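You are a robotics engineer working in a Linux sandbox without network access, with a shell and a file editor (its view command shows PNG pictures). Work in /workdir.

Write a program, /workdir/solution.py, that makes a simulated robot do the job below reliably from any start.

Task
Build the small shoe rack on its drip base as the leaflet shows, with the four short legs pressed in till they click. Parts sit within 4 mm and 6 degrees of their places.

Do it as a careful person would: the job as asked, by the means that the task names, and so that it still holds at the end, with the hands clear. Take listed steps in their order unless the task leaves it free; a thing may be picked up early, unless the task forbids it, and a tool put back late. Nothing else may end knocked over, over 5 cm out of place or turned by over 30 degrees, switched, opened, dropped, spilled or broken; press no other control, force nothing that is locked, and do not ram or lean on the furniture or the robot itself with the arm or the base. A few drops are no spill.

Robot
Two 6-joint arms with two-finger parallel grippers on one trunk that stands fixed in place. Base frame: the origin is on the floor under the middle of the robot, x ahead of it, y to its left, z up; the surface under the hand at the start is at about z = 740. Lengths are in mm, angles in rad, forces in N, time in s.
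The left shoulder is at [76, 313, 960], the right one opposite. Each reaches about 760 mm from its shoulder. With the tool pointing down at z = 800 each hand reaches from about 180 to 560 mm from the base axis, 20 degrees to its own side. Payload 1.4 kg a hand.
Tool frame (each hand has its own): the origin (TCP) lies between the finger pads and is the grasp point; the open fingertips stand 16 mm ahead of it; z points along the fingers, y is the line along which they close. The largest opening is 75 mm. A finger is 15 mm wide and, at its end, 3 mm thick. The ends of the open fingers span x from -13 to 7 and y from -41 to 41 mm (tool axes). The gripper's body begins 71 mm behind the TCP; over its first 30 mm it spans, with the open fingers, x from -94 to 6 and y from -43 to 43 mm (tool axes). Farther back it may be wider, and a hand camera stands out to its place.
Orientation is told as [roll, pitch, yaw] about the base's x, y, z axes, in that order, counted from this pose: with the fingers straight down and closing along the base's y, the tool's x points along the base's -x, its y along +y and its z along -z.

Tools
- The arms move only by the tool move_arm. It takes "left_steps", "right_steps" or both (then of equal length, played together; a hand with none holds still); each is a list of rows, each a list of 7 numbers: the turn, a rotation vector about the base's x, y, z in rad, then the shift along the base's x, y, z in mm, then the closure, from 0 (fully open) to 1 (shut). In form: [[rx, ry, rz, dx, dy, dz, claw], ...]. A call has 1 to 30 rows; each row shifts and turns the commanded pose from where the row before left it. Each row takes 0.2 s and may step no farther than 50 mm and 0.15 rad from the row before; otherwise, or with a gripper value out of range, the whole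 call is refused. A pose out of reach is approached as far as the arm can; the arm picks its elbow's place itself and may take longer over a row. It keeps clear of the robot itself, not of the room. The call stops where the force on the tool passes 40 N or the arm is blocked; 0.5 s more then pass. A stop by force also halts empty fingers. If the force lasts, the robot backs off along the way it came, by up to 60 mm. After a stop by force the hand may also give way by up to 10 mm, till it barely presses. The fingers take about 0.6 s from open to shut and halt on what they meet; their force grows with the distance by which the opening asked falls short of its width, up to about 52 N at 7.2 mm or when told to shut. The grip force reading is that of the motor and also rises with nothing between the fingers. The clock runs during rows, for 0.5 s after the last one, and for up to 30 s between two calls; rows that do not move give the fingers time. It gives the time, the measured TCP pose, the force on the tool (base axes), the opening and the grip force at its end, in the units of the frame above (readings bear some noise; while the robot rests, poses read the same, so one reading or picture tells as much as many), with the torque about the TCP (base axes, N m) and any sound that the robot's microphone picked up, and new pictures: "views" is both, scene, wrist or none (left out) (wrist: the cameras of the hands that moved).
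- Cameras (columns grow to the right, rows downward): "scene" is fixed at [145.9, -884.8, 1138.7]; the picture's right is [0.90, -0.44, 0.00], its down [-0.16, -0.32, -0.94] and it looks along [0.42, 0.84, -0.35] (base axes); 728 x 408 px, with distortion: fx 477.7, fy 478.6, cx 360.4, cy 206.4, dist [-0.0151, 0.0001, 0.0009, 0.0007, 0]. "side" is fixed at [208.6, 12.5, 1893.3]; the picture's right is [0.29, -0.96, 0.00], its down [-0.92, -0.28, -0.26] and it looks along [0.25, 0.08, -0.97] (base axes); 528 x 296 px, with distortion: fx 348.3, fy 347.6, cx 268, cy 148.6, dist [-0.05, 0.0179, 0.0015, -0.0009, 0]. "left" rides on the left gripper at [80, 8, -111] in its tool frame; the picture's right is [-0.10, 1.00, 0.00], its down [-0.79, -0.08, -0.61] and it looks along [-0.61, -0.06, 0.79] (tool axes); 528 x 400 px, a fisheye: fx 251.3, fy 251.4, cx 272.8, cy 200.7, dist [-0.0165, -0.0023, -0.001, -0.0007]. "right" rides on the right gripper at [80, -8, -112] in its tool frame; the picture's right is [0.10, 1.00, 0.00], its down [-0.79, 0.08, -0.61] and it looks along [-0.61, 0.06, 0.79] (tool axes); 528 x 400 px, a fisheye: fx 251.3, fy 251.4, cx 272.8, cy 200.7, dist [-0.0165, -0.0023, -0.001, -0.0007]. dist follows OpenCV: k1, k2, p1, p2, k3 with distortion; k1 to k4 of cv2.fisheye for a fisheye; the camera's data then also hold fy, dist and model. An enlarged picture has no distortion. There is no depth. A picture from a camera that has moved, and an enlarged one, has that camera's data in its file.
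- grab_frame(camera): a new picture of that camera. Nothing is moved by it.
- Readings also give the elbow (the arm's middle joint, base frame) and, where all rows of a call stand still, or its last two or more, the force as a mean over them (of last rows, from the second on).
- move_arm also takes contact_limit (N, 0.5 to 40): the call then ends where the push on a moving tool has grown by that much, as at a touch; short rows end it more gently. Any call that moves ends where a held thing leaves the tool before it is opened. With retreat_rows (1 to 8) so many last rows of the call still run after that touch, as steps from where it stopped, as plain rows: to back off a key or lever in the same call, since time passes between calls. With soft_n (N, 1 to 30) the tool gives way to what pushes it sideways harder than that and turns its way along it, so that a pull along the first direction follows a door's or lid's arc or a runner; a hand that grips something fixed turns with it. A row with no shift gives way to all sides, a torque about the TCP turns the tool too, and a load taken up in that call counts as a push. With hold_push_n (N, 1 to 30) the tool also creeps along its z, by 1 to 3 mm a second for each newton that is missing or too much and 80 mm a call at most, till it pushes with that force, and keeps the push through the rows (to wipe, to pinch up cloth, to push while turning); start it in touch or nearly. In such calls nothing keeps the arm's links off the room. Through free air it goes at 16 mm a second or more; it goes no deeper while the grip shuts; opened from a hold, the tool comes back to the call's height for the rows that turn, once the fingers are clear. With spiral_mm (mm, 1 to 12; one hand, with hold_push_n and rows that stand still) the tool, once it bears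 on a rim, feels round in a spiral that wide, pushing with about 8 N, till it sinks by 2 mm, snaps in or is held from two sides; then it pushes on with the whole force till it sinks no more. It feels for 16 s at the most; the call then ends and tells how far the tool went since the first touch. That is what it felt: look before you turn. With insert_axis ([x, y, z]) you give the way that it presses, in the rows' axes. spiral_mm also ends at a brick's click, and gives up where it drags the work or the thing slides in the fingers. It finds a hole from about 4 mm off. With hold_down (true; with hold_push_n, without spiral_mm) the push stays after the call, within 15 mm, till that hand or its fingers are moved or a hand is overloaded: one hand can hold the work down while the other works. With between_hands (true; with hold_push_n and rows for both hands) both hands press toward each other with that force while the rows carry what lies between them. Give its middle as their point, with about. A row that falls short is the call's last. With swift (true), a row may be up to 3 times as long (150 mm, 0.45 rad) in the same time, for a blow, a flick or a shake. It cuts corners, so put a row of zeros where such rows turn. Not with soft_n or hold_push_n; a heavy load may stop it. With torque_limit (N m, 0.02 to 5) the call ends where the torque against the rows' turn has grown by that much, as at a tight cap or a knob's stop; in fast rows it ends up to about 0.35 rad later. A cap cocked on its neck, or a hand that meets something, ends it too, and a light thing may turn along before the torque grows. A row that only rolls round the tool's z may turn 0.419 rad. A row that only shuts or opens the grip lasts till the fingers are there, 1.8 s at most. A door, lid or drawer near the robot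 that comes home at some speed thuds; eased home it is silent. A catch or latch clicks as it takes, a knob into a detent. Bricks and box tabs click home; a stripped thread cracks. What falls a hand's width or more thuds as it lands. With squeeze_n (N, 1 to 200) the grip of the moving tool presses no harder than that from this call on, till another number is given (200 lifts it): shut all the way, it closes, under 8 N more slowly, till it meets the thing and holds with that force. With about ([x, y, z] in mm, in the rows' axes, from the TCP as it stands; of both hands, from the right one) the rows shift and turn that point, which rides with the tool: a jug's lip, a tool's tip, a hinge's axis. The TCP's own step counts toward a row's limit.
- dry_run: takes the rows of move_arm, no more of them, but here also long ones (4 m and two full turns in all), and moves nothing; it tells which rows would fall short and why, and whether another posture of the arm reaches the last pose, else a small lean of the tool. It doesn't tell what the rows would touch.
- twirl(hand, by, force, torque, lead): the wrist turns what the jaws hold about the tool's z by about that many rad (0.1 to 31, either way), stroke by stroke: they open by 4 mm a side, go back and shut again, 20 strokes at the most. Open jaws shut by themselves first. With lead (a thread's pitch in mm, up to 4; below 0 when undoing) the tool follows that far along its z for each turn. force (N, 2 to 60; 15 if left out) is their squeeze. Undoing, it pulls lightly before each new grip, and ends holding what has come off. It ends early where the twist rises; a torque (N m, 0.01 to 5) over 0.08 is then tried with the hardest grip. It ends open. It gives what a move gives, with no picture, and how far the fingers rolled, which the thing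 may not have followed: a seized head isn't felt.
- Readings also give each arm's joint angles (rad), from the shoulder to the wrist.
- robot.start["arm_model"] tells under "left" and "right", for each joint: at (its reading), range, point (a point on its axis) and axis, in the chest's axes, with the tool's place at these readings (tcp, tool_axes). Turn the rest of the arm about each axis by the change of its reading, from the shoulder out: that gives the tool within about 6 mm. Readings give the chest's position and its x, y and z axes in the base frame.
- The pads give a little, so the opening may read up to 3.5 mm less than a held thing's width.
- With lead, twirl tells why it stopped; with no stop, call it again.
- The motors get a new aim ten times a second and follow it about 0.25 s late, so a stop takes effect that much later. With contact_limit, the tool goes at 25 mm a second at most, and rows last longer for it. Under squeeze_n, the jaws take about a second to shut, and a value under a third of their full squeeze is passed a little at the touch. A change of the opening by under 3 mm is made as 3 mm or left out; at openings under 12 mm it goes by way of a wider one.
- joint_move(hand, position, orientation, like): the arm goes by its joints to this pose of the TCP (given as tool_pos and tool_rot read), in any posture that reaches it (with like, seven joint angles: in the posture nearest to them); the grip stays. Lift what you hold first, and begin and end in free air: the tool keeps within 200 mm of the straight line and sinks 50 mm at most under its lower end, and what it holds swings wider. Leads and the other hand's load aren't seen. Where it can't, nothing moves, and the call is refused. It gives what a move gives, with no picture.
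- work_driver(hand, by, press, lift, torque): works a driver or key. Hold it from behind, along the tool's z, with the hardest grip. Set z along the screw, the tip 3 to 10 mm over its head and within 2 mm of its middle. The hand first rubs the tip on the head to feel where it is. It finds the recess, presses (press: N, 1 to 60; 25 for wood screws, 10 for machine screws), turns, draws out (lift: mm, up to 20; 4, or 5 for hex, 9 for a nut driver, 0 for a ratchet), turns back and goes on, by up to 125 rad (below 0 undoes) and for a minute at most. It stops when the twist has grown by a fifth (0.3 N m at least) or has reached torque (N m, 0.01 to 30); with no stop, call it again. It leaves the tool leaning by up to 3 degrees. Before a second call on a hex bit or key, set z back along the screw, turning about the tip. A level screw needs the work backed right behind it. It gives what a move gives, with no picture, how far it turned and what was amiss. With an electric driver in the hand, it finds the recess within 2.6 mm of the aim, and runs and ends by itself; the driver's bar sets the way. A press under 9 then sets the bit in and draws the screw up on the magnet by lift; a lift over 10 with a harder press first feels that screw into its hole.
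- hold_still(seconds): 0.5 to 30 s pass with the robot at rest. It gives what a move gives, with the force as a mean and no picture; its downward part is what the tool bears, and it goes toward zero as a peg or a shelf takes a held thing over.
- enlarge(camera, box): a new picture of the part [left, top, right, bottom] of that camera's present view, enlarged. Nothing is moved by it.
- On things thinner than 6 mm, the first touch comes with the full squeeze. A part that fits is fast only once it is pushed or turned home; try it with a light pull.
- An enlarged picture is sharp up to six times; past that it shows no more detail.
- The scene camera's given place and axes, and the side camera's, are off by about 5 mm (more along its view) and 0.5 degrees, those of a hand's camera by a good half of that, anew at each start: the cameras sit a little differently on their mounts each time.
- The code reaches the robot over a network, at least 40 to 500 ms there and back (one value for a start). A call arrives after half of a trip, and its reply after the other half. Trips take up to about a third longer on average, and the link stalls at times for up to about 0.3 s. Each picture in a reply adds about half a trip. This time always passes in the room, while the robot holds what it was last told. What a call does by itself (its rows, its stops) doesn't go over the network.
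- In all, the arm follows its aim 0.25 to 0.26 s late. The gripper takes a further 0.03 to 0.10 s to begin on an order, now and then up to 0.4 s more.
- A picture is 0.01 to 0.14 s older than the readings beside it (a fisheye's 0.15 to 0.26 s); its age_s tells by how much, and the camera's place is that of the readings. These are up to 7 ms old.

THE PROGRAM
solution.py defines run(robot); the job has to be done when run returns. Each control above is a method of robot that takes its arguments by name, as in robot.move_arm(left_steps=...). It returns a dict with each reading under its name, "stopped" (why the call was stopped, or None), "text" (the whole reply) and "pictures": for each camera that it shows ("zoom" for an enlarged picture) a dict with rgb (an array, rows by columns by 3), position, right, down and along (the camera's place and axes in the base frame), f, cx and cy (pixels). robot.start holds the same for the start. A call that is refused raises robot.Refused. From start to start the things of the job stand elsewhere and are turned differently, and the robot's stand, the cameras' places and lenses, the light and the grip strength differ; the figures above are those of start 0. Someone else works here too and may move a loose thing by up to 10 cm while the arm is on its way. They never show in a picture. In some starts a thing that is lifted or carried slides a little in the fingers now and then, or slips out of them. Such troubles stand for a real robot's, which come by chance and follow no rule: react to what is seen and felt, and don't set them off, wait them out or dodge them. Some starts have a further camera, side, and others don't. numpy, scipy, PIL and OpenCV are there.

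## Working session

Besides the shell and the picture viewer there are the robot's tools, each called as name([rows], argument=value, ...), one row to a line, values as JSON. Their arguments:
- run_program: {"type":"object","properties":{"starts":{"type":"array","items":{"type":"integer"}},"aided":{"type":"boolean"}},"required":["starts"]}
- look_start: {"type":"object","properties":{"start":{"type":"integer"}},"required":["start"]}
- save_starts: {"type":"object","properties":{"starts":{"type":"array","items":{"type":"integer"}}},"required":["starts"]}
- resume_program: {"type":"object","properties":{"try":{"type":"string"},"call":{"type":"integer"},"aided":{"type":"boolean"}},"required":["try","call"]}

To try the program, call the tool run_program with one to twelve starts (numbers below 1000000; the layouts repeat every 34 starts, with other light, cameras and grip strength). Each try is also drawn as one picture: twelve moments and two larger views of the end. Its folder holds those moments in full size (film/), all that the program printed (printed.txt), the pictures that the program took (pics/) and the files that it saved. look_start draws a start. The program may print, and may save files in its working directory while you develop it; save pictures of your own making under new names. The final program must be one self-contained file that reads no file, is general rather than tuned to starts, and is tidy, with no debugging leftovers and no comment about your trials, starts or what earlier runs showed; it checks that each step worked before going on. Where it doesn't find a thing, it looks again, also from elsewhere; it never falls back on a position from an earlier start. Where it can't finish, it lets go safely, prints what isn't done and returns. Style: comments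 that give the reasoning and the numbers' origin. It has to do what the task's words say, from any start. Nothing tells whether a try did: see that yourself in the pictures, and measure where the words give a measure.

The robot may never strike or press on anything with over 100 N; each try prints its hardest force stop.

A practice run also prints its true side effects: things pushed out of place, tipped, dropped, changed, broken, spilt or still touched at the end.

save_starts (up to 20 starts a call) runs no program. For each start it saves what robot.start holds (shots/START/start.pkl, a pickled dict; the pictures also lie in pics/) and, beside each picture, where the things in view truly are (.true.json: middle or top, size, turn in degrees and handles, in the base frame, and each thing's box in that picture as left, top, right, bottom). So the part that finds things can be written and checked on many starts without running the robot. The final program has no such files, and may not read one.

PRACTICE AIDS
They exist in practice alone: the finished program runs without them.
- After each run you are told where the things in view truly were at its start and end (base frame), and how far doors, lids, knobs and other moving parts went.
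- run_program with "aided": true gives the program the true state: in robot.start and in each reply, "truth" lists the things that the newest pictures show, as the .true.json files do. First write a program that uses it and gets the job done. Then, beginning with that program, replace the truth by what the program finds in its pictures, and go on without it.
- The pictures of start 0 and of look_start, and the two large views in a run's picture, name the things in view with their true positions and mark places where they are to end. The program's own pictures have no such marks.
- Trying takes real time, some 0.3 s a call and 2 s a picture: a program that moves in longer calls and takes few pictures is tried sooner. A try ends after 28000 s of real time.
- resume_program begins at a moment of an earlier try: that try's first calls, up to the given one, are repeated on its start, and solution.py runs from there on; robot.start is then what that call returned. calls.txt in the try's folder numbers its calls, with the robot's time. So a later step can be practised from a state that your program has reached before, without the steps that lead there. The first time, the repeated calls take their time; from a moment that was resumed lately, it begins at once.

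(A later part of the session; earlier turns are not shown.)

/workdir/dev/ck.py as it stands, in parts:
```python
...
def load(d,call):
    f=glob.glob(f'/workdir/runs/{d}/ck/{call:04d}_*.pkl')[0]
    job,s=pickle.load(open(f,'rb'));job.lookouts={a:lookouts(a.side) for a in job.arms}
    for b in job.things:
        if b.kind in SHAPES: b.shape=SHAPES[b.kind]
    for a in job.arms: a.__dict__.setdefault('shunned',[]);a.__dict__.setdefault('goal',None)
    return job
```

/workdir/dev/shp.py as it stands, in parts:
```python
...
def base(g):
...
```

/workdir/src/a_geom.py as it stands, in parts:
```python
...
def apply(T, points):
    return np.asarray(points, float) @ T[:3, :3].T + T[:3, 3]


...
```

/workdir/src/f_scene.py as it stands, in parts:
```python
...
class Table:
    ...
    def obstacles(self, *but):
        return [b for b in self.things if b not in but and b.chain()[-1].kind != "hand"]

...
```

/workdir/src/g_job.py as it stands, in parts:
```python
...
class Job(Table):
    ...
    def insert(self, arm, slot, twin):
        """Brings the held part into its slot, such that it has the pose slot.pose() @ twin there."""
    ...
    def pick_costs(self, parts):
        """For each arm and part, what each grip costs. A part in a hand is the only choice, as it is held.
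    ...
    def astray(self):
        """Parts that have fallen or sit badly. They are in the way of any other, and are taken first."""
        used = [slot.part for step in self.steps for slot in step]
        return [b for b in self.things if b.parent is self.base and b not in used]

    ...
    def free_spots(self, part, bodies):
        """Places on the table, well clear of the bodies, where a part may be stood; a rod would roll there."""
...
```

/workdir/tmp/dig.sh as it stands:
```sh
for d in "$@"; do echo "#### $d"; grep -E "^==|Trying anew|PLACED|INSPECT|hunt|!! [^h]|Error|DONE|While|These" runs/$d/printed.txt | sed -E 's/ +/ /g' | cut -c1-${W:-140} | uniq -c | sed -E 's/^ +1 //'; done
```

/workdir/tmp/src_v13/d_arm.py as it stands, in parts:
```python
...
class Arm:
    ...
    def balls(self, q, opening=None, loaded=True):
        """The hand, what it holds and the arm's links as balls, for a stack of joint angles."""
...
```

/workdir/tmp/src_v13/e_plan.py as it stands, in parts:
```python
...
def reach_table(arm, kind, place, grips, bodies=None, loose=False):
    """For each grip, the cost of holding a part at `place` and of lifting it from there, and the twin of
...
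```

```bash
cd /workdir && W=170 bash tmp/dig.sh 048_start54 | head -40; grep -n "poke\|restage\|uncover" runs/048_start54/printed.txt | head
```

```text
#### 048_start54
== poke cost 28.0 right [ 13. 2. 147.] z[-0.93 -0.28 -0.24] -> [ 540. -197.] -90
Trying anew: the right arm fell short.
== poke cost 28.7 right [ 12. 6. 143.] z[-0.87 -0.49 -0. ] -> [ 540. -192.] 90
Trying anew: something is between the right hand's fingers.
== poke cost 28.7 right [ 12. 6. 143.] z[-0.87 -0.49 -0. ] -> [ 540. -192.] 90
Trying anew: the post isn't where it was.
 hunt post at [449.5 -174.0 746.2] z[-0.3 -0.9 0.0] y[0.9 -0.3 -0.0] hit 17/30 agreed 0 lead 9 cpu 14
 hunt post at [447.1 -176.5 743.1] z[-0.4 -0.9 0.0] y[0.9 -0.4 0.0] hit 112/170 agreed 1 lead 68 cpu 18
 hunt post at [447.3 -176.1 744.7] z[-0.4 -0.9 0.0] y[0.9 -0.4 0.0] hit 187/291 agreed 2 lead 111 cpu 22
== post cost 14.7 right [-15. 0. 104.] z[ 1. 0. -0.] 
 * PLACED post 0.78 [-0.6 0.2 1.1]
 job.work();msg='DONE'
3:== poke cost 28.0 right [ 13.   2. 147.] z[-0.93 -0.28 -0.24] -> [ 540. -197.] -90
12:== poke cost 28.7 right [ 12.   6. 143.] z[-0.87 -0.49 -0.  ] -> [ 540. -192.] 90
21:== poke cost 28.7 right [ 12.   6. 143.] z[-0.87 -0.49 -0.  ] -> [ 540. -192.] 90
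```

```bash
cd /workdir && cat dev/ck.py; cat > tmp/t77.py <<'EOF'
import sys;sys.path.insert(0,'/workdir/dev')
from ck import *
job=load('047_start54',326)
part=job.astray()[0]
points = apply(inv(job.base.pose), apply(part.pose, part.shape.balls[:, :3]));print(points[[0,-1]])
for s in job.steps[2]:
    here=job.pick_costs([s.part]);print(s.y,s.z,[c.min() for c in here.values()])
    bodies=job.obstacles(s.part);spots=job.free_spots(s.part,bodies);print(len(spots),[ (reach_table(a,'rod',sp,GRIPS['rod'][0],bodies)[0].min().round(1)) for a in job.arms for sp in spots])
print([b.kind for b in job.things])
EOF
export OMP_NUM_THREADS=1 OPENBLAS_NUM_THREADS=1; python3 tmp/t77.py; sed -n 3,24p runs/048_start54/printed.txt | cut -c1-200
```

```text
from hooks import *
import __main__,hooks
def load(d,call):
    f=glob.glob(f'/workdir/runs/{d}/ck/{call:04d}_*.pkl')[0]
    job,s=pickle.load(open(f,'rb'));job.lookouts={a:lookouts(a.side) for a in job.arms}
    for b in job.things:
        if b.kind in SHAPES: b.shape=SHAPES[b.kind]
    for a in job.arms: a.__dict__.setdefault('shunned',[]);a.__dict__.setdefault('goal',None)
    return job
[[ 12.3   15.77  15.5 ]
 [ 93.17 -68.74  17.9 ]]
-40.0 817.0 [np.float64(0.7410423236580257), np.float64(0.7599735250303407)]
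3 [np.float64(inf), np.float64(inf), np.float64(inf), np.float64(0.1), np.float64(0.1), np.float64(0.1)]
0 817.0 [np.float64(0.756582532658139), np.float64(0.7728798610171278)]
3 [np.float64(inf), np.float64(inf), np.float64(inf), np.float64(0.1), np.float64(0.1), np.float64(0.1)]
40.0 817.0 [np.float64(0.7919276252388981), np.float64(0.8044683858170469)]
3 [np.float64(inf), np.float64(inf), np.float64(inf), np.float64(0.1), np.float64(0.1), np.float64(0.1)]
['base', 'leaflet', 'card', 'holder', 'leg', 'leg', 'leg', 'leg', 'post', 'post', 'post', 'handle', 'handle', 'bar', 'bar', 'rest', 'rod', 'rod', 'rod', 'rod', 'rod', 'rod', 'bar', 'bar', 'post']
== poke cost 28.0 right [ 13.   2. 147.] z[-0.93 -0.28 -0.24] -> [ 540. -197.] -90
    [326] open r 0 -> 0.0 [0.0 0.0 0.0 0.0 0.0 0.0]
    [328] relax r [1.5 -3.0 2.7 -0.7 -0.4 -0.4] bias [-0.8 0.3 0.1 -0.1 0.0 -0.2] F [-0.  0.  1.]
Trying anew: the right arm fell short.
CHECKPOINT call 328 t 781.3 pics 76 cpu 4
    [329] relax l [0.6 -0.8 0.5 0.1 -0.0 -0.2] bias [0.3 1.1 0.3 0.2 0.0 0.2] F [-1. -0. -2.]
    [330] relax r [0.1 -0.3 0.2 0.0 0.0 -0.1] bias [-0.8 0.3 0.1 -0.1 0.0 -0.2] F [-2.  0.  0.]
    [331] line r [521.4 -246.0 856.2] err [-1.4 0.6 -3.1 0.1 0.6 0.1] F [ 0. -1.  0.] 
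CHECKPOINT call 331 t 784.7 pics 76 cpu 4
== poke cost 28.7 right [ 12.   6. 143.] z[-0.87 -0.49 -0.  ] -> [ 540. -192.] 90
    [331] open r 0 -> 10.5 [0.0 0.0 0.0 0.0 0.0 0.0]
   [332] !! heard: thud
    [332] open r 20 -> 20.5 [-1.0 -0.2 0.6 -0.0 0.0 -0.0]
Trying anew: something is between the right hand's fingers.
CHECKPOINT call 332 t 788.9 pics 76 cpu 6
    [333] relax l [-0.1 0.1 0.1 -0.0 -0.0 0.0] bias [0.3 1.1 0.3 0.2 0.0 0.2] F [-1.  0. -0.]
    [334] relax r [-0.0 -0.3 -0.3 0.0 0.1 -0.0] bias [0.1 -0.1 2.0 0.2 0.1 -0.2] F [ 1.  0. -1.]
CHECKPOINT call 334 t 790.5 pics 76 cpu 7
== poke cost 28.7 right [ 12.   6. 143.] z[-0.87 -0.49 -0.  ] -> [ 540. -192.] 90
    [335] open r 0 -> 0.0 [0.1 -0.4 -0.0 -0.1 0.0 -0.1]
    [337] open r 0 -> 0.0 [0.0 0.0 0.0 0.0 0.0 0.0]
    [337] go r [514.8 -221.2 794.2] err [-1.3 -1.0 0.9 -0.0 0.4 0.2] q [ 0.23  0.65  1.75  0.45 -0.42 -1.75] t 802.7
```

```bash
cd /workdir && head -2 runs/048_start54/printed.txt; sed -n '312,332p' runs/047_start54/calls.txt | tr '\n' ';'; echo; sed -n '322,336p' runs/048_start54/calls.txt | tr '\n' ';'; echo; sed -n '/^== poke/,/hunt post/p' runs/047_start54/printed.txt | head -24 | cut -c1-180; cat dev/wrap.py | head -20; grep -n "uncover" src/g_job.py
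```

```text
RESTORE /workdir/runs/047_start54/ck/0326_767.5.pkl 772.8
CHECKPOINT call 326 t 767.5 pics 76 cpu 1
312 733.2 s move_arm;313 734.8 s move_arm;314 736.8 s move_arm;315 742.0 s move_arm;316 744.6 s move_arm;317 745.5 s joint_move;318 746.4 s joint_move;319 753.5 s move_arm;320 753.6 s grab_frame;321 759.6 s move_arm;322 759.8 s grab_frame;323 760.2 s enlarge;324 767.5 s move_arm;325 767.6 s grab_frame;326 768.1 s enlarge;327 780.2 s move_arm;328 780.2 s grab_frame;329 782.1 s move_arm;330 785.3 s move_arm;331 786.7 s move_arm;332 788.1 s move_arm;
322 764.5 s grab_frame;323 765.0 s enlarge;324 772.2 s move_arm;325 772.3 s grab_frame;326 772.8 s enlarge;327 780.4 s move_arm;328 781.3 s joint_move;329 782.1 s joint_move;330 782.9 s joint_move;331 784.7 s move_arm;332 788.9 s move_arm;333 789.7 s joint_move;334 790.5 s joint_move;335 794.9 s move_arm;336 801.5 s move_arm;
== poke cost 28.0 right [ 13.   2. 147.] z[-0.93 -0.28 -0.24] -> [ 540. -197.] -90
    [326] open r 0 -> 0.0 [0.0 0.0 0.0 0.0 0.0 0.0]
    [327] open r 0 -> 0.0 [0.0 0.0 0.0 0.0 0.0 0.0]
    [327] go r [506.6 -226.3 793.6] err [-1.7 0.8 -0.0 -0.1 0.4 0.5] q [ 0.3   0.66  1.77  0.39 -0.12  1.22] t 780.2
      find hand fit [ 506. -226.] -89 hit 357/500 worst 0.00
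  [328] look41 x1 r[1.2 -0.3 0.5 0.3 0.1 0.1] base:0.79[0.1 0.0 0.0 0.0 0.0 0.1] post:0.64[-0.5 -0.4 0.3 0.3 -1.0 0.0] 0.8s
    [329] line r [506.8 -227.9 790.5] err [-2.1 1.0 -1.7 -0.0 0.4 0.4] F [ 2.  1. -0.] 
    [330] shake r [506.8 -227.9 790.5] err [0.3 0.2 -0.5 -0.1 0.1 -0.3] F [ 1. -1.  0.] ()
    [331] line r [511.2 -227.6 779.0] err [-0.7 0.1 0.5 0.2 0.1 0.2] F [-2. -1.  1.] 
    [332] line r [515.3 -227.6 768.0] err [1.4 -1.4 0.8 -0.2 -0.4 -0.1] F [-2.  0.  1.] 
    [333] shake r [515.3 -227.6 768.0] err [-1.1 -0.7 -1.9 -0.1 0.1 -0.1] F [ 1.  1. -0.] ()
    [334] shake r [515.3 -227.6 768.0] err [-1.4 -0.5 -0.0 -0.1 0.2 -0.1] F [-1. -0. -0.] ()
    [335] line r [540.9 -198.2 765.0] err [1.5 -1.3 2.9 -0.3 -0.3 -0.2] F [-2. -2.  0.] 
    [336] relax r [0.9 -0.3 2.1 0.0 -0.0 -0.0] bias [2.8 0.6 2.3 0.4 -0.1 0.1] F [-2. -2.  0.]
    [337] line r [538.1 -205.8 810.0] err [0.0 0.4 -2.4 -0.1 0.1 -0.0] F [ 2.  0. -1.] 
    [337] open r 0 -> 0.0 [0.0 0.0 0.0 0.0 0.0 0.0]
    [338] open r 0 -> 0.0 [0.0 0.0 0.0 0.0 0.0 0.0]
    [338] go r [523.5 -209.3 1070.1] err [3.3 0.4 1.7 -0.1 -0.4 0.1] q [ 0.38  0.52  0.92  1.16 -0.39  0.73] t 806.8
      find hand fit [ 526. -209.] -115 hit 431/653 worst 0.00
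  [339] scout42 r [-1.3 0.1 -0.9 0.1 -0.1 0.1] known ['base', 'leaflet', 'holder', 'bar', 'rest', 'bar'] cpu 21
      find post fallen [ 613. -117.] -25 hit 8/22 worst -0.06
      find post fallen [ 321. -118.] 89 hit 11/31 worst -0.12
      find post fallen [322.  27.] -180 hit 12/30 worst -0.12
      find post fallen [322.   4.] -91 hit 11/32 worst -0.12
from dbg import *
import json, traceback
def truth_things(s):
    T={}
    for f in glob.glob(f'/workdir/shots/{s%34}/pics/*.true.json'):
        for t in json.load(open(f))['things']: T[(t['name'],tuple(t['centre']))]=t
    T=list(T.values());B=[];mk=lambda k,p,T,sg=None:B.append(Body(k,SHAPES[k],p,T,sg)) or B[-1]
    get=lambda n:[t for t in T if t['name']==n]
    t=get('drip base')[0];mk('base',None,on_table(*t['centre'][:2],t['yaw']*DEG),STANDING)
    for t in get('side bar'): mk('bar',None,on_table(*t['centre'][:2],t['yaw']*DEG),STANDING)
    P=np.array([t['centre'][:2] for t in get('long post')]);h=np.array(get('hoop handle')[0]['centre'][:2]);d=unit(P.mean(0)-h)
    H=mk('holder',None,on_table(*(P.mean(0)-90*d),np.arctan2(d[1],d[0])),STANDING);x,y,a=pickle.load(open('/workdir/dev/leaflets.pkl','rb'))[s%34];mk('card',mk('leaflet',None,on_table(x,y,a*DEG),STANDING),pose(rot_y(29.7*DEG),[0,0,46]))
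    for y in np.linspace(-70,70,4):
        mk('leg',H,shift(-90,y,6),spread(.3,.3,0,1,1,0));mk('post',H,shift(90,y,6),spread(.3,.3,0,1,1,0))
    for x in (-35,30): mk('handle',H,shift(x,0,6),spread(.5,.5,0,0,1,.3))
    R=get('shelf rod');c=np.mean([t['centre'] for t in R],0);rest=mk('rest',None,on_table(*c[:2],R[0]['yaw']*DEG+np.pi/2),STANDING)
    for k in range(6): mk('rod',rest,shift((k-2.5)*38,0,23),spread(.5,1.5,0,0,0,.1))
    return B
def init_truth(job,s):
    job.things=truth_things(s);job.base=job.things[0]
411:    def uncover(self, part):
586:        if hemmed_in and (self.uncover(loose[0]) or self.poke(loose[0])):
```

```bash
cd /workdir && wc -l src/*.py && cat dev/inject.py && cat dev/from.txt && cat src/g_job.py
```

```text
   191 src/a_geom.py
   297 src/b_shapes.py
   589 src/c_vision.py
   299 src/d_arm.py
   304 src/e_plan.py
   551 src/f_scene.py
   695 src/g_job.py
  2926 total
import drops
def limit(job,n):
    left=len(job.empty_slots());f=Job.next_step
    def g(self):
        if len(self.empty_slots())<=left-n: raise DeadEnd('LIMIT')
        return f(self)
    Job.next_step=g
limit(job,1)
#drops.install(job,dict(leg=.1,bar=.15,rod=.15,post=.15,handle=.3))
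047

# ------------------------------------------------------------------------------------------------
# The job.
# ------------------------------------------------------------------------------------------------
BASE_SEAT, BAR_DEPTH = 8.0, 20.0
RISE = {"leg": LEG - BAR_DEPTH, "post": POST - BAR_DEPTH, "bar": POCKET_FLOOR}  # to the seat of the next part
HANDOVER, DETOUR = 3.0, 15.0  # costs, beside those of postures and gaps: of a handover, and of a further change of grip
IN_PADS = spread(2, 0.3, 2, 0.4, 2, 0.4), spread(5, 0.3, 5, 0.4, 2, 0.4)  # a held part can shift and turn only along the pads
NUDGED = spread(2, 2, 0, 0, 0, 1)         # a thing on the table that is about to be picked from
DEPTH = {"leg": BOSS_TOP - BASE_SEAT, "post": BAR_DEPTH, "handle": BAR_DEPTH, "bar": BAR_DEPTH, "rod": 12.0}
TIPS = {"leg": [[0, 0, 0]], "post": [[0, 0, 0]], "rod": [[0, -SOCKET_X, 0], [0, SOCKET_X, 0]],
        "bar": [[0, -SOCKET_Y, 0], [0, SOCKET_Y, 0]], "handle": [[0, -SOCKET_Y, 0], [0, SOCKET_Y, 0]]}
PLAY = {"leg": spread(0.2, 0.2, 0.5, 0.7, 0.7, 0), "post": spread(0.6, 0.6, 0.5, 1.5, 1.5, 0),
        "bar": spread(1.5, 1.5, 0.7, 0.7, 1.5, 0.7), "rod": spread(1, 2, 0.7, 0.3, 0, 0.3),
        "handle": spread(1.5, 1.5, 0.7, 0.7, 2, 0.7)}
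# A rod has only 2 mm of play at each end. So it comes down with one end low and 5 mm short of its wall,
# slides up to that wall, and only then is its other end lowered.
SLANT = pose(rot_x(-3 * DEG))
WAY_IN = {kind: [shift(0, 0, depth + 8), shift(0, 0, depth - 9)] for kind, depth in DEPTH.items()}
WAY_IN["rod"] = [shift(0, -5, 28) @ SLANT, shift(0, -5, 11.5) @ SLANT, shift(0, 2.5, 11.5) @ SLANT, shift(0, 2, 4)]


class Slot:
    """A place in the rack. It follows the parts that carry it, as they were last seen."""

    def __init__(self, kind, base, x, y, under=()):
        self.kind, self.base, self.x, self.y, self.under, self.part = kind, base, x, y, under, None
        self.z = under[0].z + RISE[under[0].kind] + ROD_R * (kind == "rod") if under else TABLE + BASE_SEAT

    @property
    def carriers(self):
        return [slot.part for slot in self.under]

    def pose(self):
        base, under = self.base.pose, [slot.part.pose if slot.part else slot.pose() for slot in self.under]
        if self.kind == "leg":
            return base @ shift(self.x, self.y, BASE_SEAT)
        if self.kind in ("post", "handle"):
            y = self.y * np.sign(under[0][:3, 1] @ base[:3, 1])
            return pose(rot_z(yaw_of(under[0])), [*apply(under[0], [0, y, RISE["bar"]])[:2], self.z])
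        if self.kind == "bar":  # its pockets face the middle
            ends = np.array([apply(T, [0, 0, RISE[self.under[0].kind] + BAR_DEPTH]) for T in under])
            along = -np.sign(self.x) * base[:3, 1]
        else:
            ends = np.array([apply(T, [0, self.y * np.sign(T[:3, 1] @ base[:3, 1]), POCKET_FLOOR + ROD_R]) for T in under])
            along = base[:3, 0]
        along = (ends[1] - ends[0]) * np.sign((ends[1] - ends[0]) @ along)
        return pose(rot_z(np.arctan2(-along[0], along[1])), [*ends.mean(0)[:2], self.z])


def rack_slots(base):
    """All places, as the leaflet's steps 2 to 8."""
    ends, sides = (-SOCKET_X, SOCKET_X), (-SOCKET_Y, SOCKET_Y)
    pegs = [Slot("leg", base, x, y) for x in ends for y in sides]
    steps = [pegs]
    for tier in range(2):
        bars = [Slot("bar", base, x, 0, [peg for peg in pegs if peg.x == x]) for x in ends]
        rods = [Slot("rod", base, 0, y, bars) for y in (-POCKET_PITCH, 0, POCKET_PITCH)]
        pegs = [Slot("post", base, bar.x, y, [bar]) for bar in bars for y in sides]
        steps += [bars, rods, [Slot("handle", base, bar.x, 0, [bar]) for bar in bars] if tier else pegs]
    return steps


class Job(Table):
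    def __init__(self, robot):
        super().__init__(robot)
        self.steps = []                            # the slots
        self.tried, self.past = [], [np.zeros(3)]  # the parts and the lookouts that were tried for the present one
        self.base_stays = False

    def stand_off(self, arm, T, opening=None):
        """The nearest pose above or behind T that is well clear of all things, with a free line to T.
        The less the arm is known there, the more room it keeps."""
        other, results = self.other(arm), []
        room = min(10 + 2.5 * norm(arm.calibration.doubt(arm.calibration.joints(T))[:3]), FAR)
        for direction in (EZ, -T[:3, 2], unit(EZ - T[:3, 2]), unit(-T[:3, 2] * [1, 1, 0] + 0.2 * EZ)):
            line = np.array([shift(*(d * direction)) @ T for d in range(0, 121, 8)])
            q = arm.calibration.joints(line)
            gaps = clearance(arm.balls(q, opening, loaded=False), self.obstacles(), other.balls(other.q[None])[0])
            cost = posture_cost(q)
            for k in range(3, len(line)):
                results.append((cost[k] - min(gaps[1:k].min(), 6) - min(gaps[k], room) / 2 + 0.1 * k, len(results), line[k]))
        return min(results)[2]

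    # -- picking ---------------------------------------------------------------------------------
    def approach(self, arm, part, twin, grip, opening):
        """Brings the hand to the pose part.pose @ twin @ grip, with a look from just before it."""
        kind, other, root = part.kind, self.other(arm), part.chain()[-1]

        def goal():
            return part.pose @ twin @ grip

        def gate():
            return goal() @ shift(0, 0, -45) if other.held is part else self.stand_off(arm, goal(), opening)

        self.go(arm, gate(), opening)
        for _ in range(3):  # a look that corrects much has started far off, and is checked by another
            before = inv(arm.pose) @ goal()
            if other.held is part:
                shares = self.look([arm], [other.hand])
            else:
                root.sigma = np.maximum(root.sigma, NUDGED * (root is not self.base))
                shares = self.look([arm], list(dict.fromkeys([root, part])), lambda: [part.corners()] * (kind == "bar"))
            if shares.get(part, 0) < GONE - 0.05:
                raise Missing(part)
            change, T = norm((inv(arm.pose) @ goal() - before)[:3, 3]), gate()
            arm.line(T, step=6)
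            arm.settle(T, within=1.5, tries=2)
            if change < 7:
                break
        fingers = arm.balls(arm.calibration.joints(goal()[None]))
        if other.held is part and clearance(fingers, [], other.balls(other.q[None], loaded=False)[0])[0] < 1:
            raise Trouble(f"the {kind} has shifted, and leaves no room for the second hand")
        arm.enter(goal())
        arm.settle(goal(), within=1.2, tries=2)

    def close_on(self, arm, part, twin, grip):
        kind, opening = part.kind, WIDTH[part.kind] + 2 * MARGIN
        self.approach(arm, part, twin, grip, opening)
        if kind != "base" and part.shape.distance(grip[None, :3, 3])[0] > 5:  # the fingertips go down to the table
            arm.line(part.pose @ twin @ grip @ shift(0, 0, 6), step=2, learn=0)
        arm.set_opening(0)
        if abs(arm.width - WIDTH[kind] + 1.5) > 3.5:
            arm.set_opening(opening)
            raise Trouble(f"the fingers missed the {kind}")

    def grasp(self, arm, part, twin, grip):
        self.close_on(arm, part, twin, grip)
        slip = untwist(inv(arm.pose) @ part.pose @ twin @ grip) * [1, 0, 1, 0, 1, 0]
        arm.grip.put(arm.hand, twist(slip), IN_PADS[part.kind == "rod"])
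        part.put(arm.grip, inv(grip), np.zeros(6))
        arm.held, self.other(arm).held = part, None

    def let_go(self, arm, parent, place, sigma):
        """Opens the fingers on a part that is supported at `place`, and takes the hand away."""
        part = arm.held
        arm.relax()
        arm.held = None
        part.put(parent, place if parent is None else inv(parent.pose) @ place, sigma)
        self.withdraw(arm, part)

    def withdraw(self, arm, part):
        arm.set_opening(WIDTH[part.kind] + 2 * MARGIN)
        arm.line(self.stand_off(arm, arm.pose), step=6)

    def pick(self, arm, part, k):
        """Lifts a part by its grip number k, unless the hand has it already."""
        if arm.held is not part:
            grip = GRIPS[part.kind][0][k]
            twin = inv(part.pose) @ reach_table(arm, part.kind, part.pose, grip[None], self.obstacles(), True)[1][0]
            self.tried.append(part)
            self.park(self.other(arm))
            self.grasp(arm, part, twin, grip)
            arm.line(raised(arm.pose, LIFT[part.kind]), step=5)
            self.tried.pop()

    def hand_over(self, giver, meeting, twin, grip):
        part, taker, opening = giver.held, self.other(giver), WIDTH[giver.held.kind] + 2 * MARGIN
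        gate = meeting @ giver.grip.rel @ part.rel @ twin @ grip @ shift(0, 0, -45)
        self.park(taker)
        if self.route(taker, gate, opening, meeting) is None:  # it couldn't get around the giver, so it goes first
            if self.route(taker, gate, opening) is None:
                self.park(giver)
            self.go(taker, gate, opening)
        self.go(giver, meeting)
        self.grasp(taker, part, twin, grip)
        giver.set_opening(opening)
        giver.line(giver.pose @ shift(0, 0, -45))
        self.park(giver)

    # -- placing ---------------------------------------------------------------------------------
    def watch(self, arm, points, past):
        """A camera can't tell distance well, so the other arm comes to look at the points from across
        this one's line of sight. Returns the arms that look."""
        watcher, eye = self.other(arm), arm.eye.pose
        blind, urgent = unit((points - eye[:3, 3]) * [1, 1, 0]), 1.5 - 0.5 * in_sight(apply(inv(eye), points), 0.9)

        def worth(eyes):
            rays = points - eyes[:, None]
            across, steep = abs(np.cross(unit(rays * [1, 1, 0]), blind)[..., 2]), -unit(rays)[..., 2]
            return (urgent * (0.2 + across) * np.clip(steep / 0.35, 0, 1) * np.clip((0.95 - steep) / 0.25, 0.3, 1)
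                    / np.maximum(norm(rays), 200) * np.clip(cdist(eyes, past).min(1, keepdims=True) / 80, 0.1, 1))

        for _ in range(3):
            total, T = self.lookout(watcher, points, worth, 0.7)
            past.append((T @ watcher.eye.rel)[:3, 3])
            if total > 0 and self.route(watcher, T, 0) is not None:
                self.go(watcher, T, opening=0)
                return [arm, watcher]
        return [arm]

    def insert(self, arm, slot, twin):
        """Brings the held part into its slot, such that it has the pose slot.pose() @ twin there."""
        part, kind, past = arm.held, slot.kind, [np.zeros(3)]
        tips, way_in = np.array(TIPS[kind], float), WAY_IN[kind]

        def tool(place):
            return slot.pose() @ place @ twin @ inv(arm.grip.rel @ part.rel)

        def offsets():
            return apply(inv(slot.pose()) @ part.pose @ inv(twin), tips) - tips

        def ends():
            return [apply(slot.pose(), tip + [[0, 0, DEPTH[kind] - 12], [0, 0, DEPTH[kind] + 22]]) for tip in tips]

        self.go(arm, tool(raised(way_in[0], 6)))
        for _ in range(2):
            arm.shake(tool(raised(way_in[0], 6)))
            lookers = self.watch(arm, apply(slot.pose(), tips + [0, 0, DEPTH[kind] + 5]), past)
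            for _ in range(3):  # a look that corrects much has started far off, and is checked by another
                before = offsets()
                self.check_hold(arm, self.look(lookers, slot.carriers, ends), slot)
                change = norm((offsets() - before)[:, :2]).max()
                self.note_look(kind, before, offsets())
                arm.line(tool(way_in[0]), step=4)
                arm.settle(tool(way_in[0]), apply(arm.grip.rel @ part.rel @ inv(twin), tips))
                if change < 3:
                    break
            arm.clicked = False
            for place in way_in[1:]:
                arm.line(tool(place), step=2, learn=0)
            if offsets()[:, 2].max() < DEPTH[kind] - 4:
                arm.line(tool(shift(0, 0, -2)), step=3, learn=0)
            for push in (3,) if kind == "rod" else (3, 5, 7):  # wriggling lets the chamfers lead the hand
                height = offsets()[:, 2].mean()
                arm.shake(tool(shift(0, 0, max(height - 3, 0))), (0, 0, -push), learn=0, size=0.7 if kind == "rod" else 1)
                if offsets()[:, 2].mean() < 1 and height < 3.5:
                    break
            if kind == "leg" and offsets()[0, 2] < 10 and not arm.clicked:
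                if arm.pose[2, 3] - slot.z - offsets()[0, 2] < DEPTH[kind] + 17:  # the fingers would press on the boss
                    self.let_go(arm, self.base, slot.pose(), PLAY[kind])
                    raise Trouble("the leg has to be taken nearer to its top")
                self.press(arm)
            elif kind != "leg" and offsets()[:, 2].mean() > 2:
                self.look(lookers, slot.carriers, ends)
            self.note_look('in', offsets(), offsets())
            if arm.clicked if kind == "leg" else offsets()[:, 2].max() < 7:
                break
            arm.relax()
            arm.line(raised(arm.pose, way_in[0][2, 3] + 6 - offsets()[:, 2].mean()), step=4)
        else:
            raise Trouble(f"the {kind} doesn't go in")
        slot.part = part
        self.let_go(arm, self.base, slot.pose(), PLAY[kind])
        if kind != "leg":
            self.verify(slot, lookers, ends)

    def press(self, arm):
        """Pushes a leg home. It clicks at 7 to 15 N. The arm counts as blocked from about 25 N on, and at full
        reach from 14; wriggling then frees what the joints' friction has taken of the push."""
        start = arm.pose
        try:
            for push in (10, 14, 18, 21, 24):
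                if not arm.clicked:
                    arm.line(raised(start, arm.pose[2, 3] - start[2, 3]), force=(0, 0, -push), learn=0, rest=3)
        except Stopped:
            for push in (8, 11):
                if not arm.clicked:
                    with contextlib.suppress(Stopped):
                        arm.shake(arm.pose, (0, 0, -push), learn=0)

    def check_hold(self, arm, shares, slot):
        if shares.get(arm.held, 1) < GONE - 0.1:
            raise Trouble(f"the {slot.kind} doesn't show in the fingers")
        for body in slot.carriers or [self.base]:
            if shares.get(body, 1) < GONE - 0.1:
                raise Missing(body)

    def verify(self, slot, arms, close):
        """Looks whether the part sits in its slot. If it doesn't, it is taken as loose again."""
< truncated lines 290-438 >
... key=gaps.get)
        try:
            return self.restage(self.pick_costs([slot.part]))
        finally:
            if slot.part.parent is not self.base:
                slot.part = None

    def plan_poke(self, part):
        """The cost, arm, first tool pose and push for shoving a lying part along itself to where it can be taken."""
        bodies, ends, plans = self.obstacles(part), apply(part.pose, part.shape.tubes[0, :6].reshape(2, 3)), []
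        turns = [aim(yaw * DEG, lean * DEG, roll * DEG)
                 for yaw in range(0, 360, 30) for lean in (0, 20, 40) for roll in (-20, 0, 20)]
        for (near, far), length in itertools.product((ends, ends[::-1]), (25, 50, 80, 120)):
            along = unit((far - near) * [1, 1, 0])
            swept = stations(part.pose, shift(*length * along) @ part.pose, 4)
            after = min(reach_table(arm, part.kind, swept[-1], GRIPS[part.kind][0], bodies)[0].min() for arm in self.arms)
            blocked = ramp(clearance(placed(raised(swept, 4), part.shape.balls), bodies).min(), -3, -8)
            push = (14 + length) * along  # the fingertips start 14 mm before the end, and 2 mm off its middle
            starts = np.array([pose(R, near - 14 * along + side * np.cross(EZ, along) - 2 * EZ) @ shift(0, 0, -16)
                               for R in turns for side in (-2, 2)])
            path = np.concatenate([shift(*d) @ starts for d in (30 * EZ, 0 * push, push / 2, push)])
            for arm in self.arms:
                q = arm.calibration.joints(path, 3)
                balls = arm.balls(q, 0)
                gaps = np.r_[clearance(balls, bodies), clearance(balls[:len(balls) // 2], [part])].reshape(6, -1).min(0)
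                cost = (posture_cost(q) + arm.dislike(q)).reshape(4, -1).mean(0) + gap_cost(gaps)
                plans.append((cost.min() + min(after, 25) + 30 * blocked + length / 30, arm, starts[cost.argmin()], push))
        return min(plans, key=lambda plan: plan[0])

    def poke(self, part):
        """A leg, post or rod that has rolled against something leaves no room for a finger beside it. The shut
        fingers push it along till one end is free. Tells whether they could."""
        if part.kind in ("bar", "handle") or np.ptp(part.corners()[:, 2]) > 30:
            return False
        cost, arm, start, push = self.plan_poke(part)
        self.note("poke", cost, arm.side, inv(part.pose) @ start, shift(*push) @ start)
        if cost < np.inf:
            grip = inv(part.pose) @ start
            self.park(self.other(arm))
            self.approach(arm, part, np.eye(4), grip, 0)
            # Aimed 3 mm low, so that the joints' friction can't take the tips over the end.
            arm.line(shift(*push - 3 * EZ) @ part.pose @ grip, step=3, learn=0)
            arm.relax()
            arm.line(raised(shift(*-8 * unit(push)) @ arm.pose, 40), step=5)
            self.forget(part)
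            self.find_lost(self.open_slots())
        return cost < np.inf

    def within_reach(self, T, limit):
        """Whether each slot could be reached at a cost under the limit, were the base at T."""
        base = Body("base", SHAPES["base"], rel=T)
        slots = sorted(sum(rack_slots(base), []), key=lambda s: (s.kind != "bar", -s.pose()[0, 3]))
        return all(any((reach_table(arm, s.kind, s.pose(), GRIPS[s.kind][0], bodies)[0] + GRIPS[s.kind][1]).min() < limit
                       for arm in self.arms) for bodies in (None, [base]) for s in slots)

    def plan_drag(self, path, bodies):
        """The cost, arm and grip for sliding the base through these poses."""
        (grips, liking), plans = GRIPS["base"], [(np.inf, None, None)]
        for arm in self.arms:
            q = np.array([arm.calibration.joints(T @ grips, 2) for T in path])
            cost = posture_cost(q).mean(0) + liking + arm.dislike(q[0])
            for k in np.argsort(cost)[:20]:
                balls = arm.balls(q[:, k], WIDTH["base"] + 2 * MARGIN)
                gap = min(clearance(balls, bodies).min() - 4, clearance(balls[:1], [self.base])[0])
                plans.append((cost[k] + gap_cost(gap), arm, grips[k]))
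        return min(plans, key=lambda p: p[0])

    def drag(self, arm, grip, path):
        """Slides the base along the path by a boss. The round boss turns a little between the pads, so the
        hand looks after each stretch, and goes on only while it has room for the rest."""
        base = self.base
        self.park(self.other(arm))
        self.close_on(arm, base, np.eye(4), grip)
        try:
            for T in [*path[1:], path[-1], path[-1]]:  # the base lags, and catches up at the end
                grip = inv(base.pose) @ arm.pose
                q = arm.calibration.joints(T[None] @ grip)
                if posture_cost(q)[0] > 10 or clearance(arm.balls(q), self.obstacles(base))[0] < 3:
                    break
                arm.line(T @ grip, step=4)
                now = arm.pose @ inv(grip)
                base.put(None, on_table(*now[:2, 3], yaw_of(now)), NEW)
                arm.view = self.picture(arm)
                locate([arm.view], [base], [base])
                if self.fit([arm], [arm], [arm.view], []).get(base, 0) < GONE:
                    raise Missing(base)
                self.note_look('drag', way(T, base.pose)[None] * [1, 1, 1, 57, 57, 57], 0 * T[:1, :1])
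        finally:
            arm.relax()
            self.withdraw(arm, base)

    def bring_near(self):
        """Slides the empty base, as little as will do, to where all its slots are within easy reach.
        A bar that is in the way is stood aside instead; the next call then goes on."""
        base, shares = self.base, np.linspace(0, 1, 9)
        moves = np.array([[x, y, 0, 0, 0, yaw * DEG] for x in range(-200, 1, 20) for y in range(-100, 101, 25)
                          for yaw in range(-90, 91, 10)])
        paths = moved(np.tile(base.pose, (len(moves) * 9, 1, 1)), (moves[:, None] * shares[:, None]).reshape(-1, 6))
        rim, blocked = base.shape.edges[::7, :4] * [1, 1, 1, 0], {}
        for body in self.obstacles(base):
            if body.parent is None:  # the fingers need 18 mm between the base and a bar
                gaps = side_gap(paths, rim, [body]).reshape(-1, 9)
                blocked[body] = (gaps < np.minimum(gaps[:, :1] - 2 + 20 * shares, 18)).any(1)
        effort = norm(moves[:, :2]) + 180 * abs(moves[:, 5]) + sum(
            np.where(rows, 150 if body.kind == "bar" else np.inf, 0) for body, rows in blocked.items())
        for k in np.argsort(effort)[:np.isfinite(effort).sum()]:
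            path, bars = paths[9 * k:9 * k + 9], [body for body, rows in blocked.items() if rows[k]]
            if not self.within_reach(path[-1], 0.7):
                continue
            cost, arm, grip = self.plan_drag(path, self.obstacles(base, *bars))
            if cost < 5 and not bars:
                self.note("drag", cost, arm.side, grip, path[-1])
                self.drag(arm, grip, path)
                return True
            room = [Body("", base.shape, rel=T) for T in path] + [Body("", SHAPES["rack"], rel=path[-1])]
            if cost < 5 and self.restage(self.pick_costs(bars), keep_clear=room):
                return True
        return False

    # -- the whole -------------------------------------------------------------------------------
    def is_stuck(self, arm):
        """Whether the held part is still in or on another thing."""
        return arm.held and clearance(placed(arm.held.pose[None], arm.held.shape.balls), self.obstacles())[0] < -2

    def back_off(self):
        """Takes away any push, and brings both hands into free air."""
        for arm in self.arms:
            arm.relax()
            if clearance(arm.balls(arm.q[None]), self.obstacles())[0] < 6:
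                arm.line(raised(arm.pose, 30) if arm.held else self.stand_off(arm, arm.pose), step=5)
            if self.is_stuck(arm):
                raise Trouble(f"the {arm.held.kind} doesn't come free")

    def recover(self, trouble):
        """A thing that didn't show is looked at from elsewhere, and is sought if it doesn't show from there."""
        if isinstance(trouble, Dropped):
            self.forget(trouble.body)
        else:
            for arm in self.arms:
                arm.shunned += [arm.goal] * (arm.goal is not None)
        self.back_off()
        if isinstance(trouble, Missing) and trouble.body in self.obstacles():
            body = trouble.body
            views = self.overview(body.corners(), np.ones(8), self.past)
            for thing in [body.chain()[-1]] + [body] * (body.parent is not self.base or body in self.astray()):
                hit, total = tally(views, outlined(self.family(thing)))
                if hit < (GONE + 0.05) * total or (thing is body and total < 6 and len(self.past) > 2):
                    self.forget(thing)
                    break
        for part in self.astray():
            if self.tried.count(part) % 3 == 2:  # it may have been a false find
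                self.doubted.append(part.pose)
                self.tried.append(part)
                self.forget(part)
        self.find_lost(self.open_slots())

    def open_slots(self):
        """The empty slots that a part could have dropped into."""
        return [slot for slot in self.empty_slots() if all(slot.carriers)]

    def empty_slots(self):
        """In the leaflet's order; within a step, the far ones first, so that none is reached for over another."""
        return [slot for step in self.steps for slot in sorted(step, key=lambda s: -s.pose()[0, 3]) if slot.part is None]

    def next_step(self):
        slot, loose = self.empty_slots()[0], [arm.held for arm in self.arms if arm.held] or self.astray()
        hemmed_in = loose and min(cost.min() for cost in self.pick_costs(loose[:1]).values()) > 16
        if hemmed_in and (self.uncover(loose[0]) or self.poke(loose[0])):
            return
        if loose and loose[0].kind != slot.kind:  # it is only to be moved out of the way
            if not self.restage(self.pick_costs(loose[:1])):
                self.change_grip(loose[0])
        elif self.base_stays or self.within_reach(self.base.pose, 2.5) or not self.bring_near():
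            self.base_stays = True
            self.fill(slot)

    def change_grip(self, part):
        """Passes a part from hand to hand, so that it is held as it can be stood on the table."""
        plans = self.handovers(self.pick_costs([part]), {arm: GRIPS[part.kind][1] for arm in self.arms})
        cost, arm, part, k, handover = min(plans, key=lambda plan: plan[0], default=(np.inf,) * 5)
        if cost == np.inf:
            raise Trouble("a part lies where no hand can take it")
        self.pick(arm, part, k)
        self.hand_over(arm, *handover)

    def build(self):
        """Goes on till all slots are filled. After a step that went wrong it recovers and tries anew."""
        self.steps, trouble = self.steps or rack_slots(self.base), None
        while self.empty_slots():
            left, self.tried, self.doubted, self.past = len(self.empty_slots()), [], [], [np.zeros(3)]
            for arm in self.arms:
                arm.shunned = []
            for _ in range(20):
                try:
                    if trouble:
                        self.recover(trouble)
                    trouble = self.arms[0].goal = self.arms[1].goal = None
                    self.next_step()
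                except DeadEnd:
                    raise
                except Trouble as new:
                    print(f"Trying anew: {new}.")
                    trouble = new
                if len(self.empty_slots()) < left:
                    break
            else:
                raise DeadEnd(str(trouble or "the next part can't be brought to its place"))

    def inspect(self):
        """Looks over the whole rack from three sides. Returns the slots whose parts don't show in their places."""
        slots, past = sum(self.steps, []), [np.zeros(3)]
        points = np.concatenate([slot.part.corners() for slot in slots])
        views = [view for _ in range(3) for view in self.overview(points, np.ones(len(points)), past)]
        found = agreement(samples(views, [slot.part for slot in slots]))
        self.note_inspect(found)
        return [slot for slot in slots for hit, total in [found[slot.part]]
                if total > 12 and hit < GONE * total and not self.shows(slot.part)]

    def shows(self, part):
        """Whether a part fits two close looks from different places."""
        past = [np.zeros(3)]
        views = [view for _ in range(2) for view in self.overview(part.corners(), np.ones(8), past, True)]
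        locate(views, [part], [part], tries=2)
        hit, total = tally(views, [part])
        self.note_find(part, 'shows', hit, total, 0)
        return hit >= (GONE - 0.05) * total

    def note_inspect(self, *a):
        pass

    def lower(self, arm):
        """Lowers the held part straight down till it or the hand meets something."""
        poses = np.array([raised(arm.pose, -drop) for drop in range(0, 500, 2)])
        q = arm.calibration.joints(poses)
        free = (clearance(arm.balls(q), self.obstacles()) > 0) & (joint_room(q).min(1) > 0)
        arm.line(poses[free.argmin()], step=4, learn=0)

    def finish(self):
        """Sets down what the hands still hold, best on a free spot, and takes them out of the way."""
        for arm in self.arms:
            for attempt in range(5):
                try:
                    if self.is_stuck(arm):  # what it is stuck on carries it
                        self.let_go(arm, None, arm.held.pose, np.zeros(6))
                    self.back_off()
                    if arm.held and not (attempt < 3 and self.restage(self.pick_costs([]))):
                        self.lower(arm)
                        self.let_go(arm, None, arm.held.pose, np.zeros(6))
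                    self.park(arm)
                    break
                except Trouble as trouble:
                    print(f"While leaving: {trouble}.")
                    arm.shunned += [arm.goal] * (arm.goal is not None)

    def work(self):
        self.build()
        wrong = self.inspect()
        if wrong and all(slot in self.steps[-1] + self.steps[-2] for slot in wrong):  # nothing rests on these
            for slot in wrong:
                self.forget(slot.part)
                slot.part = None
            self.find_lost(self.open_slots())
            self.build()
            wrong = self.inspect()
        if wrong:
            print(f"These parts don't seem to sit right: {', '.join(slot.kind for slot in wrong)}.")


def run(robot):
    job = Job(robot)
    try:
        job.survey()
        job.work()
    except Trouble as trouble:
        left = [slot.kind for slot in job.empty_slots()] if job.steps else ["all parts"]
        print(f"The work has stopped: {trouble}. Still to be placed: {', '.join(left) or 'nothing'}.")
    job.finish()
```

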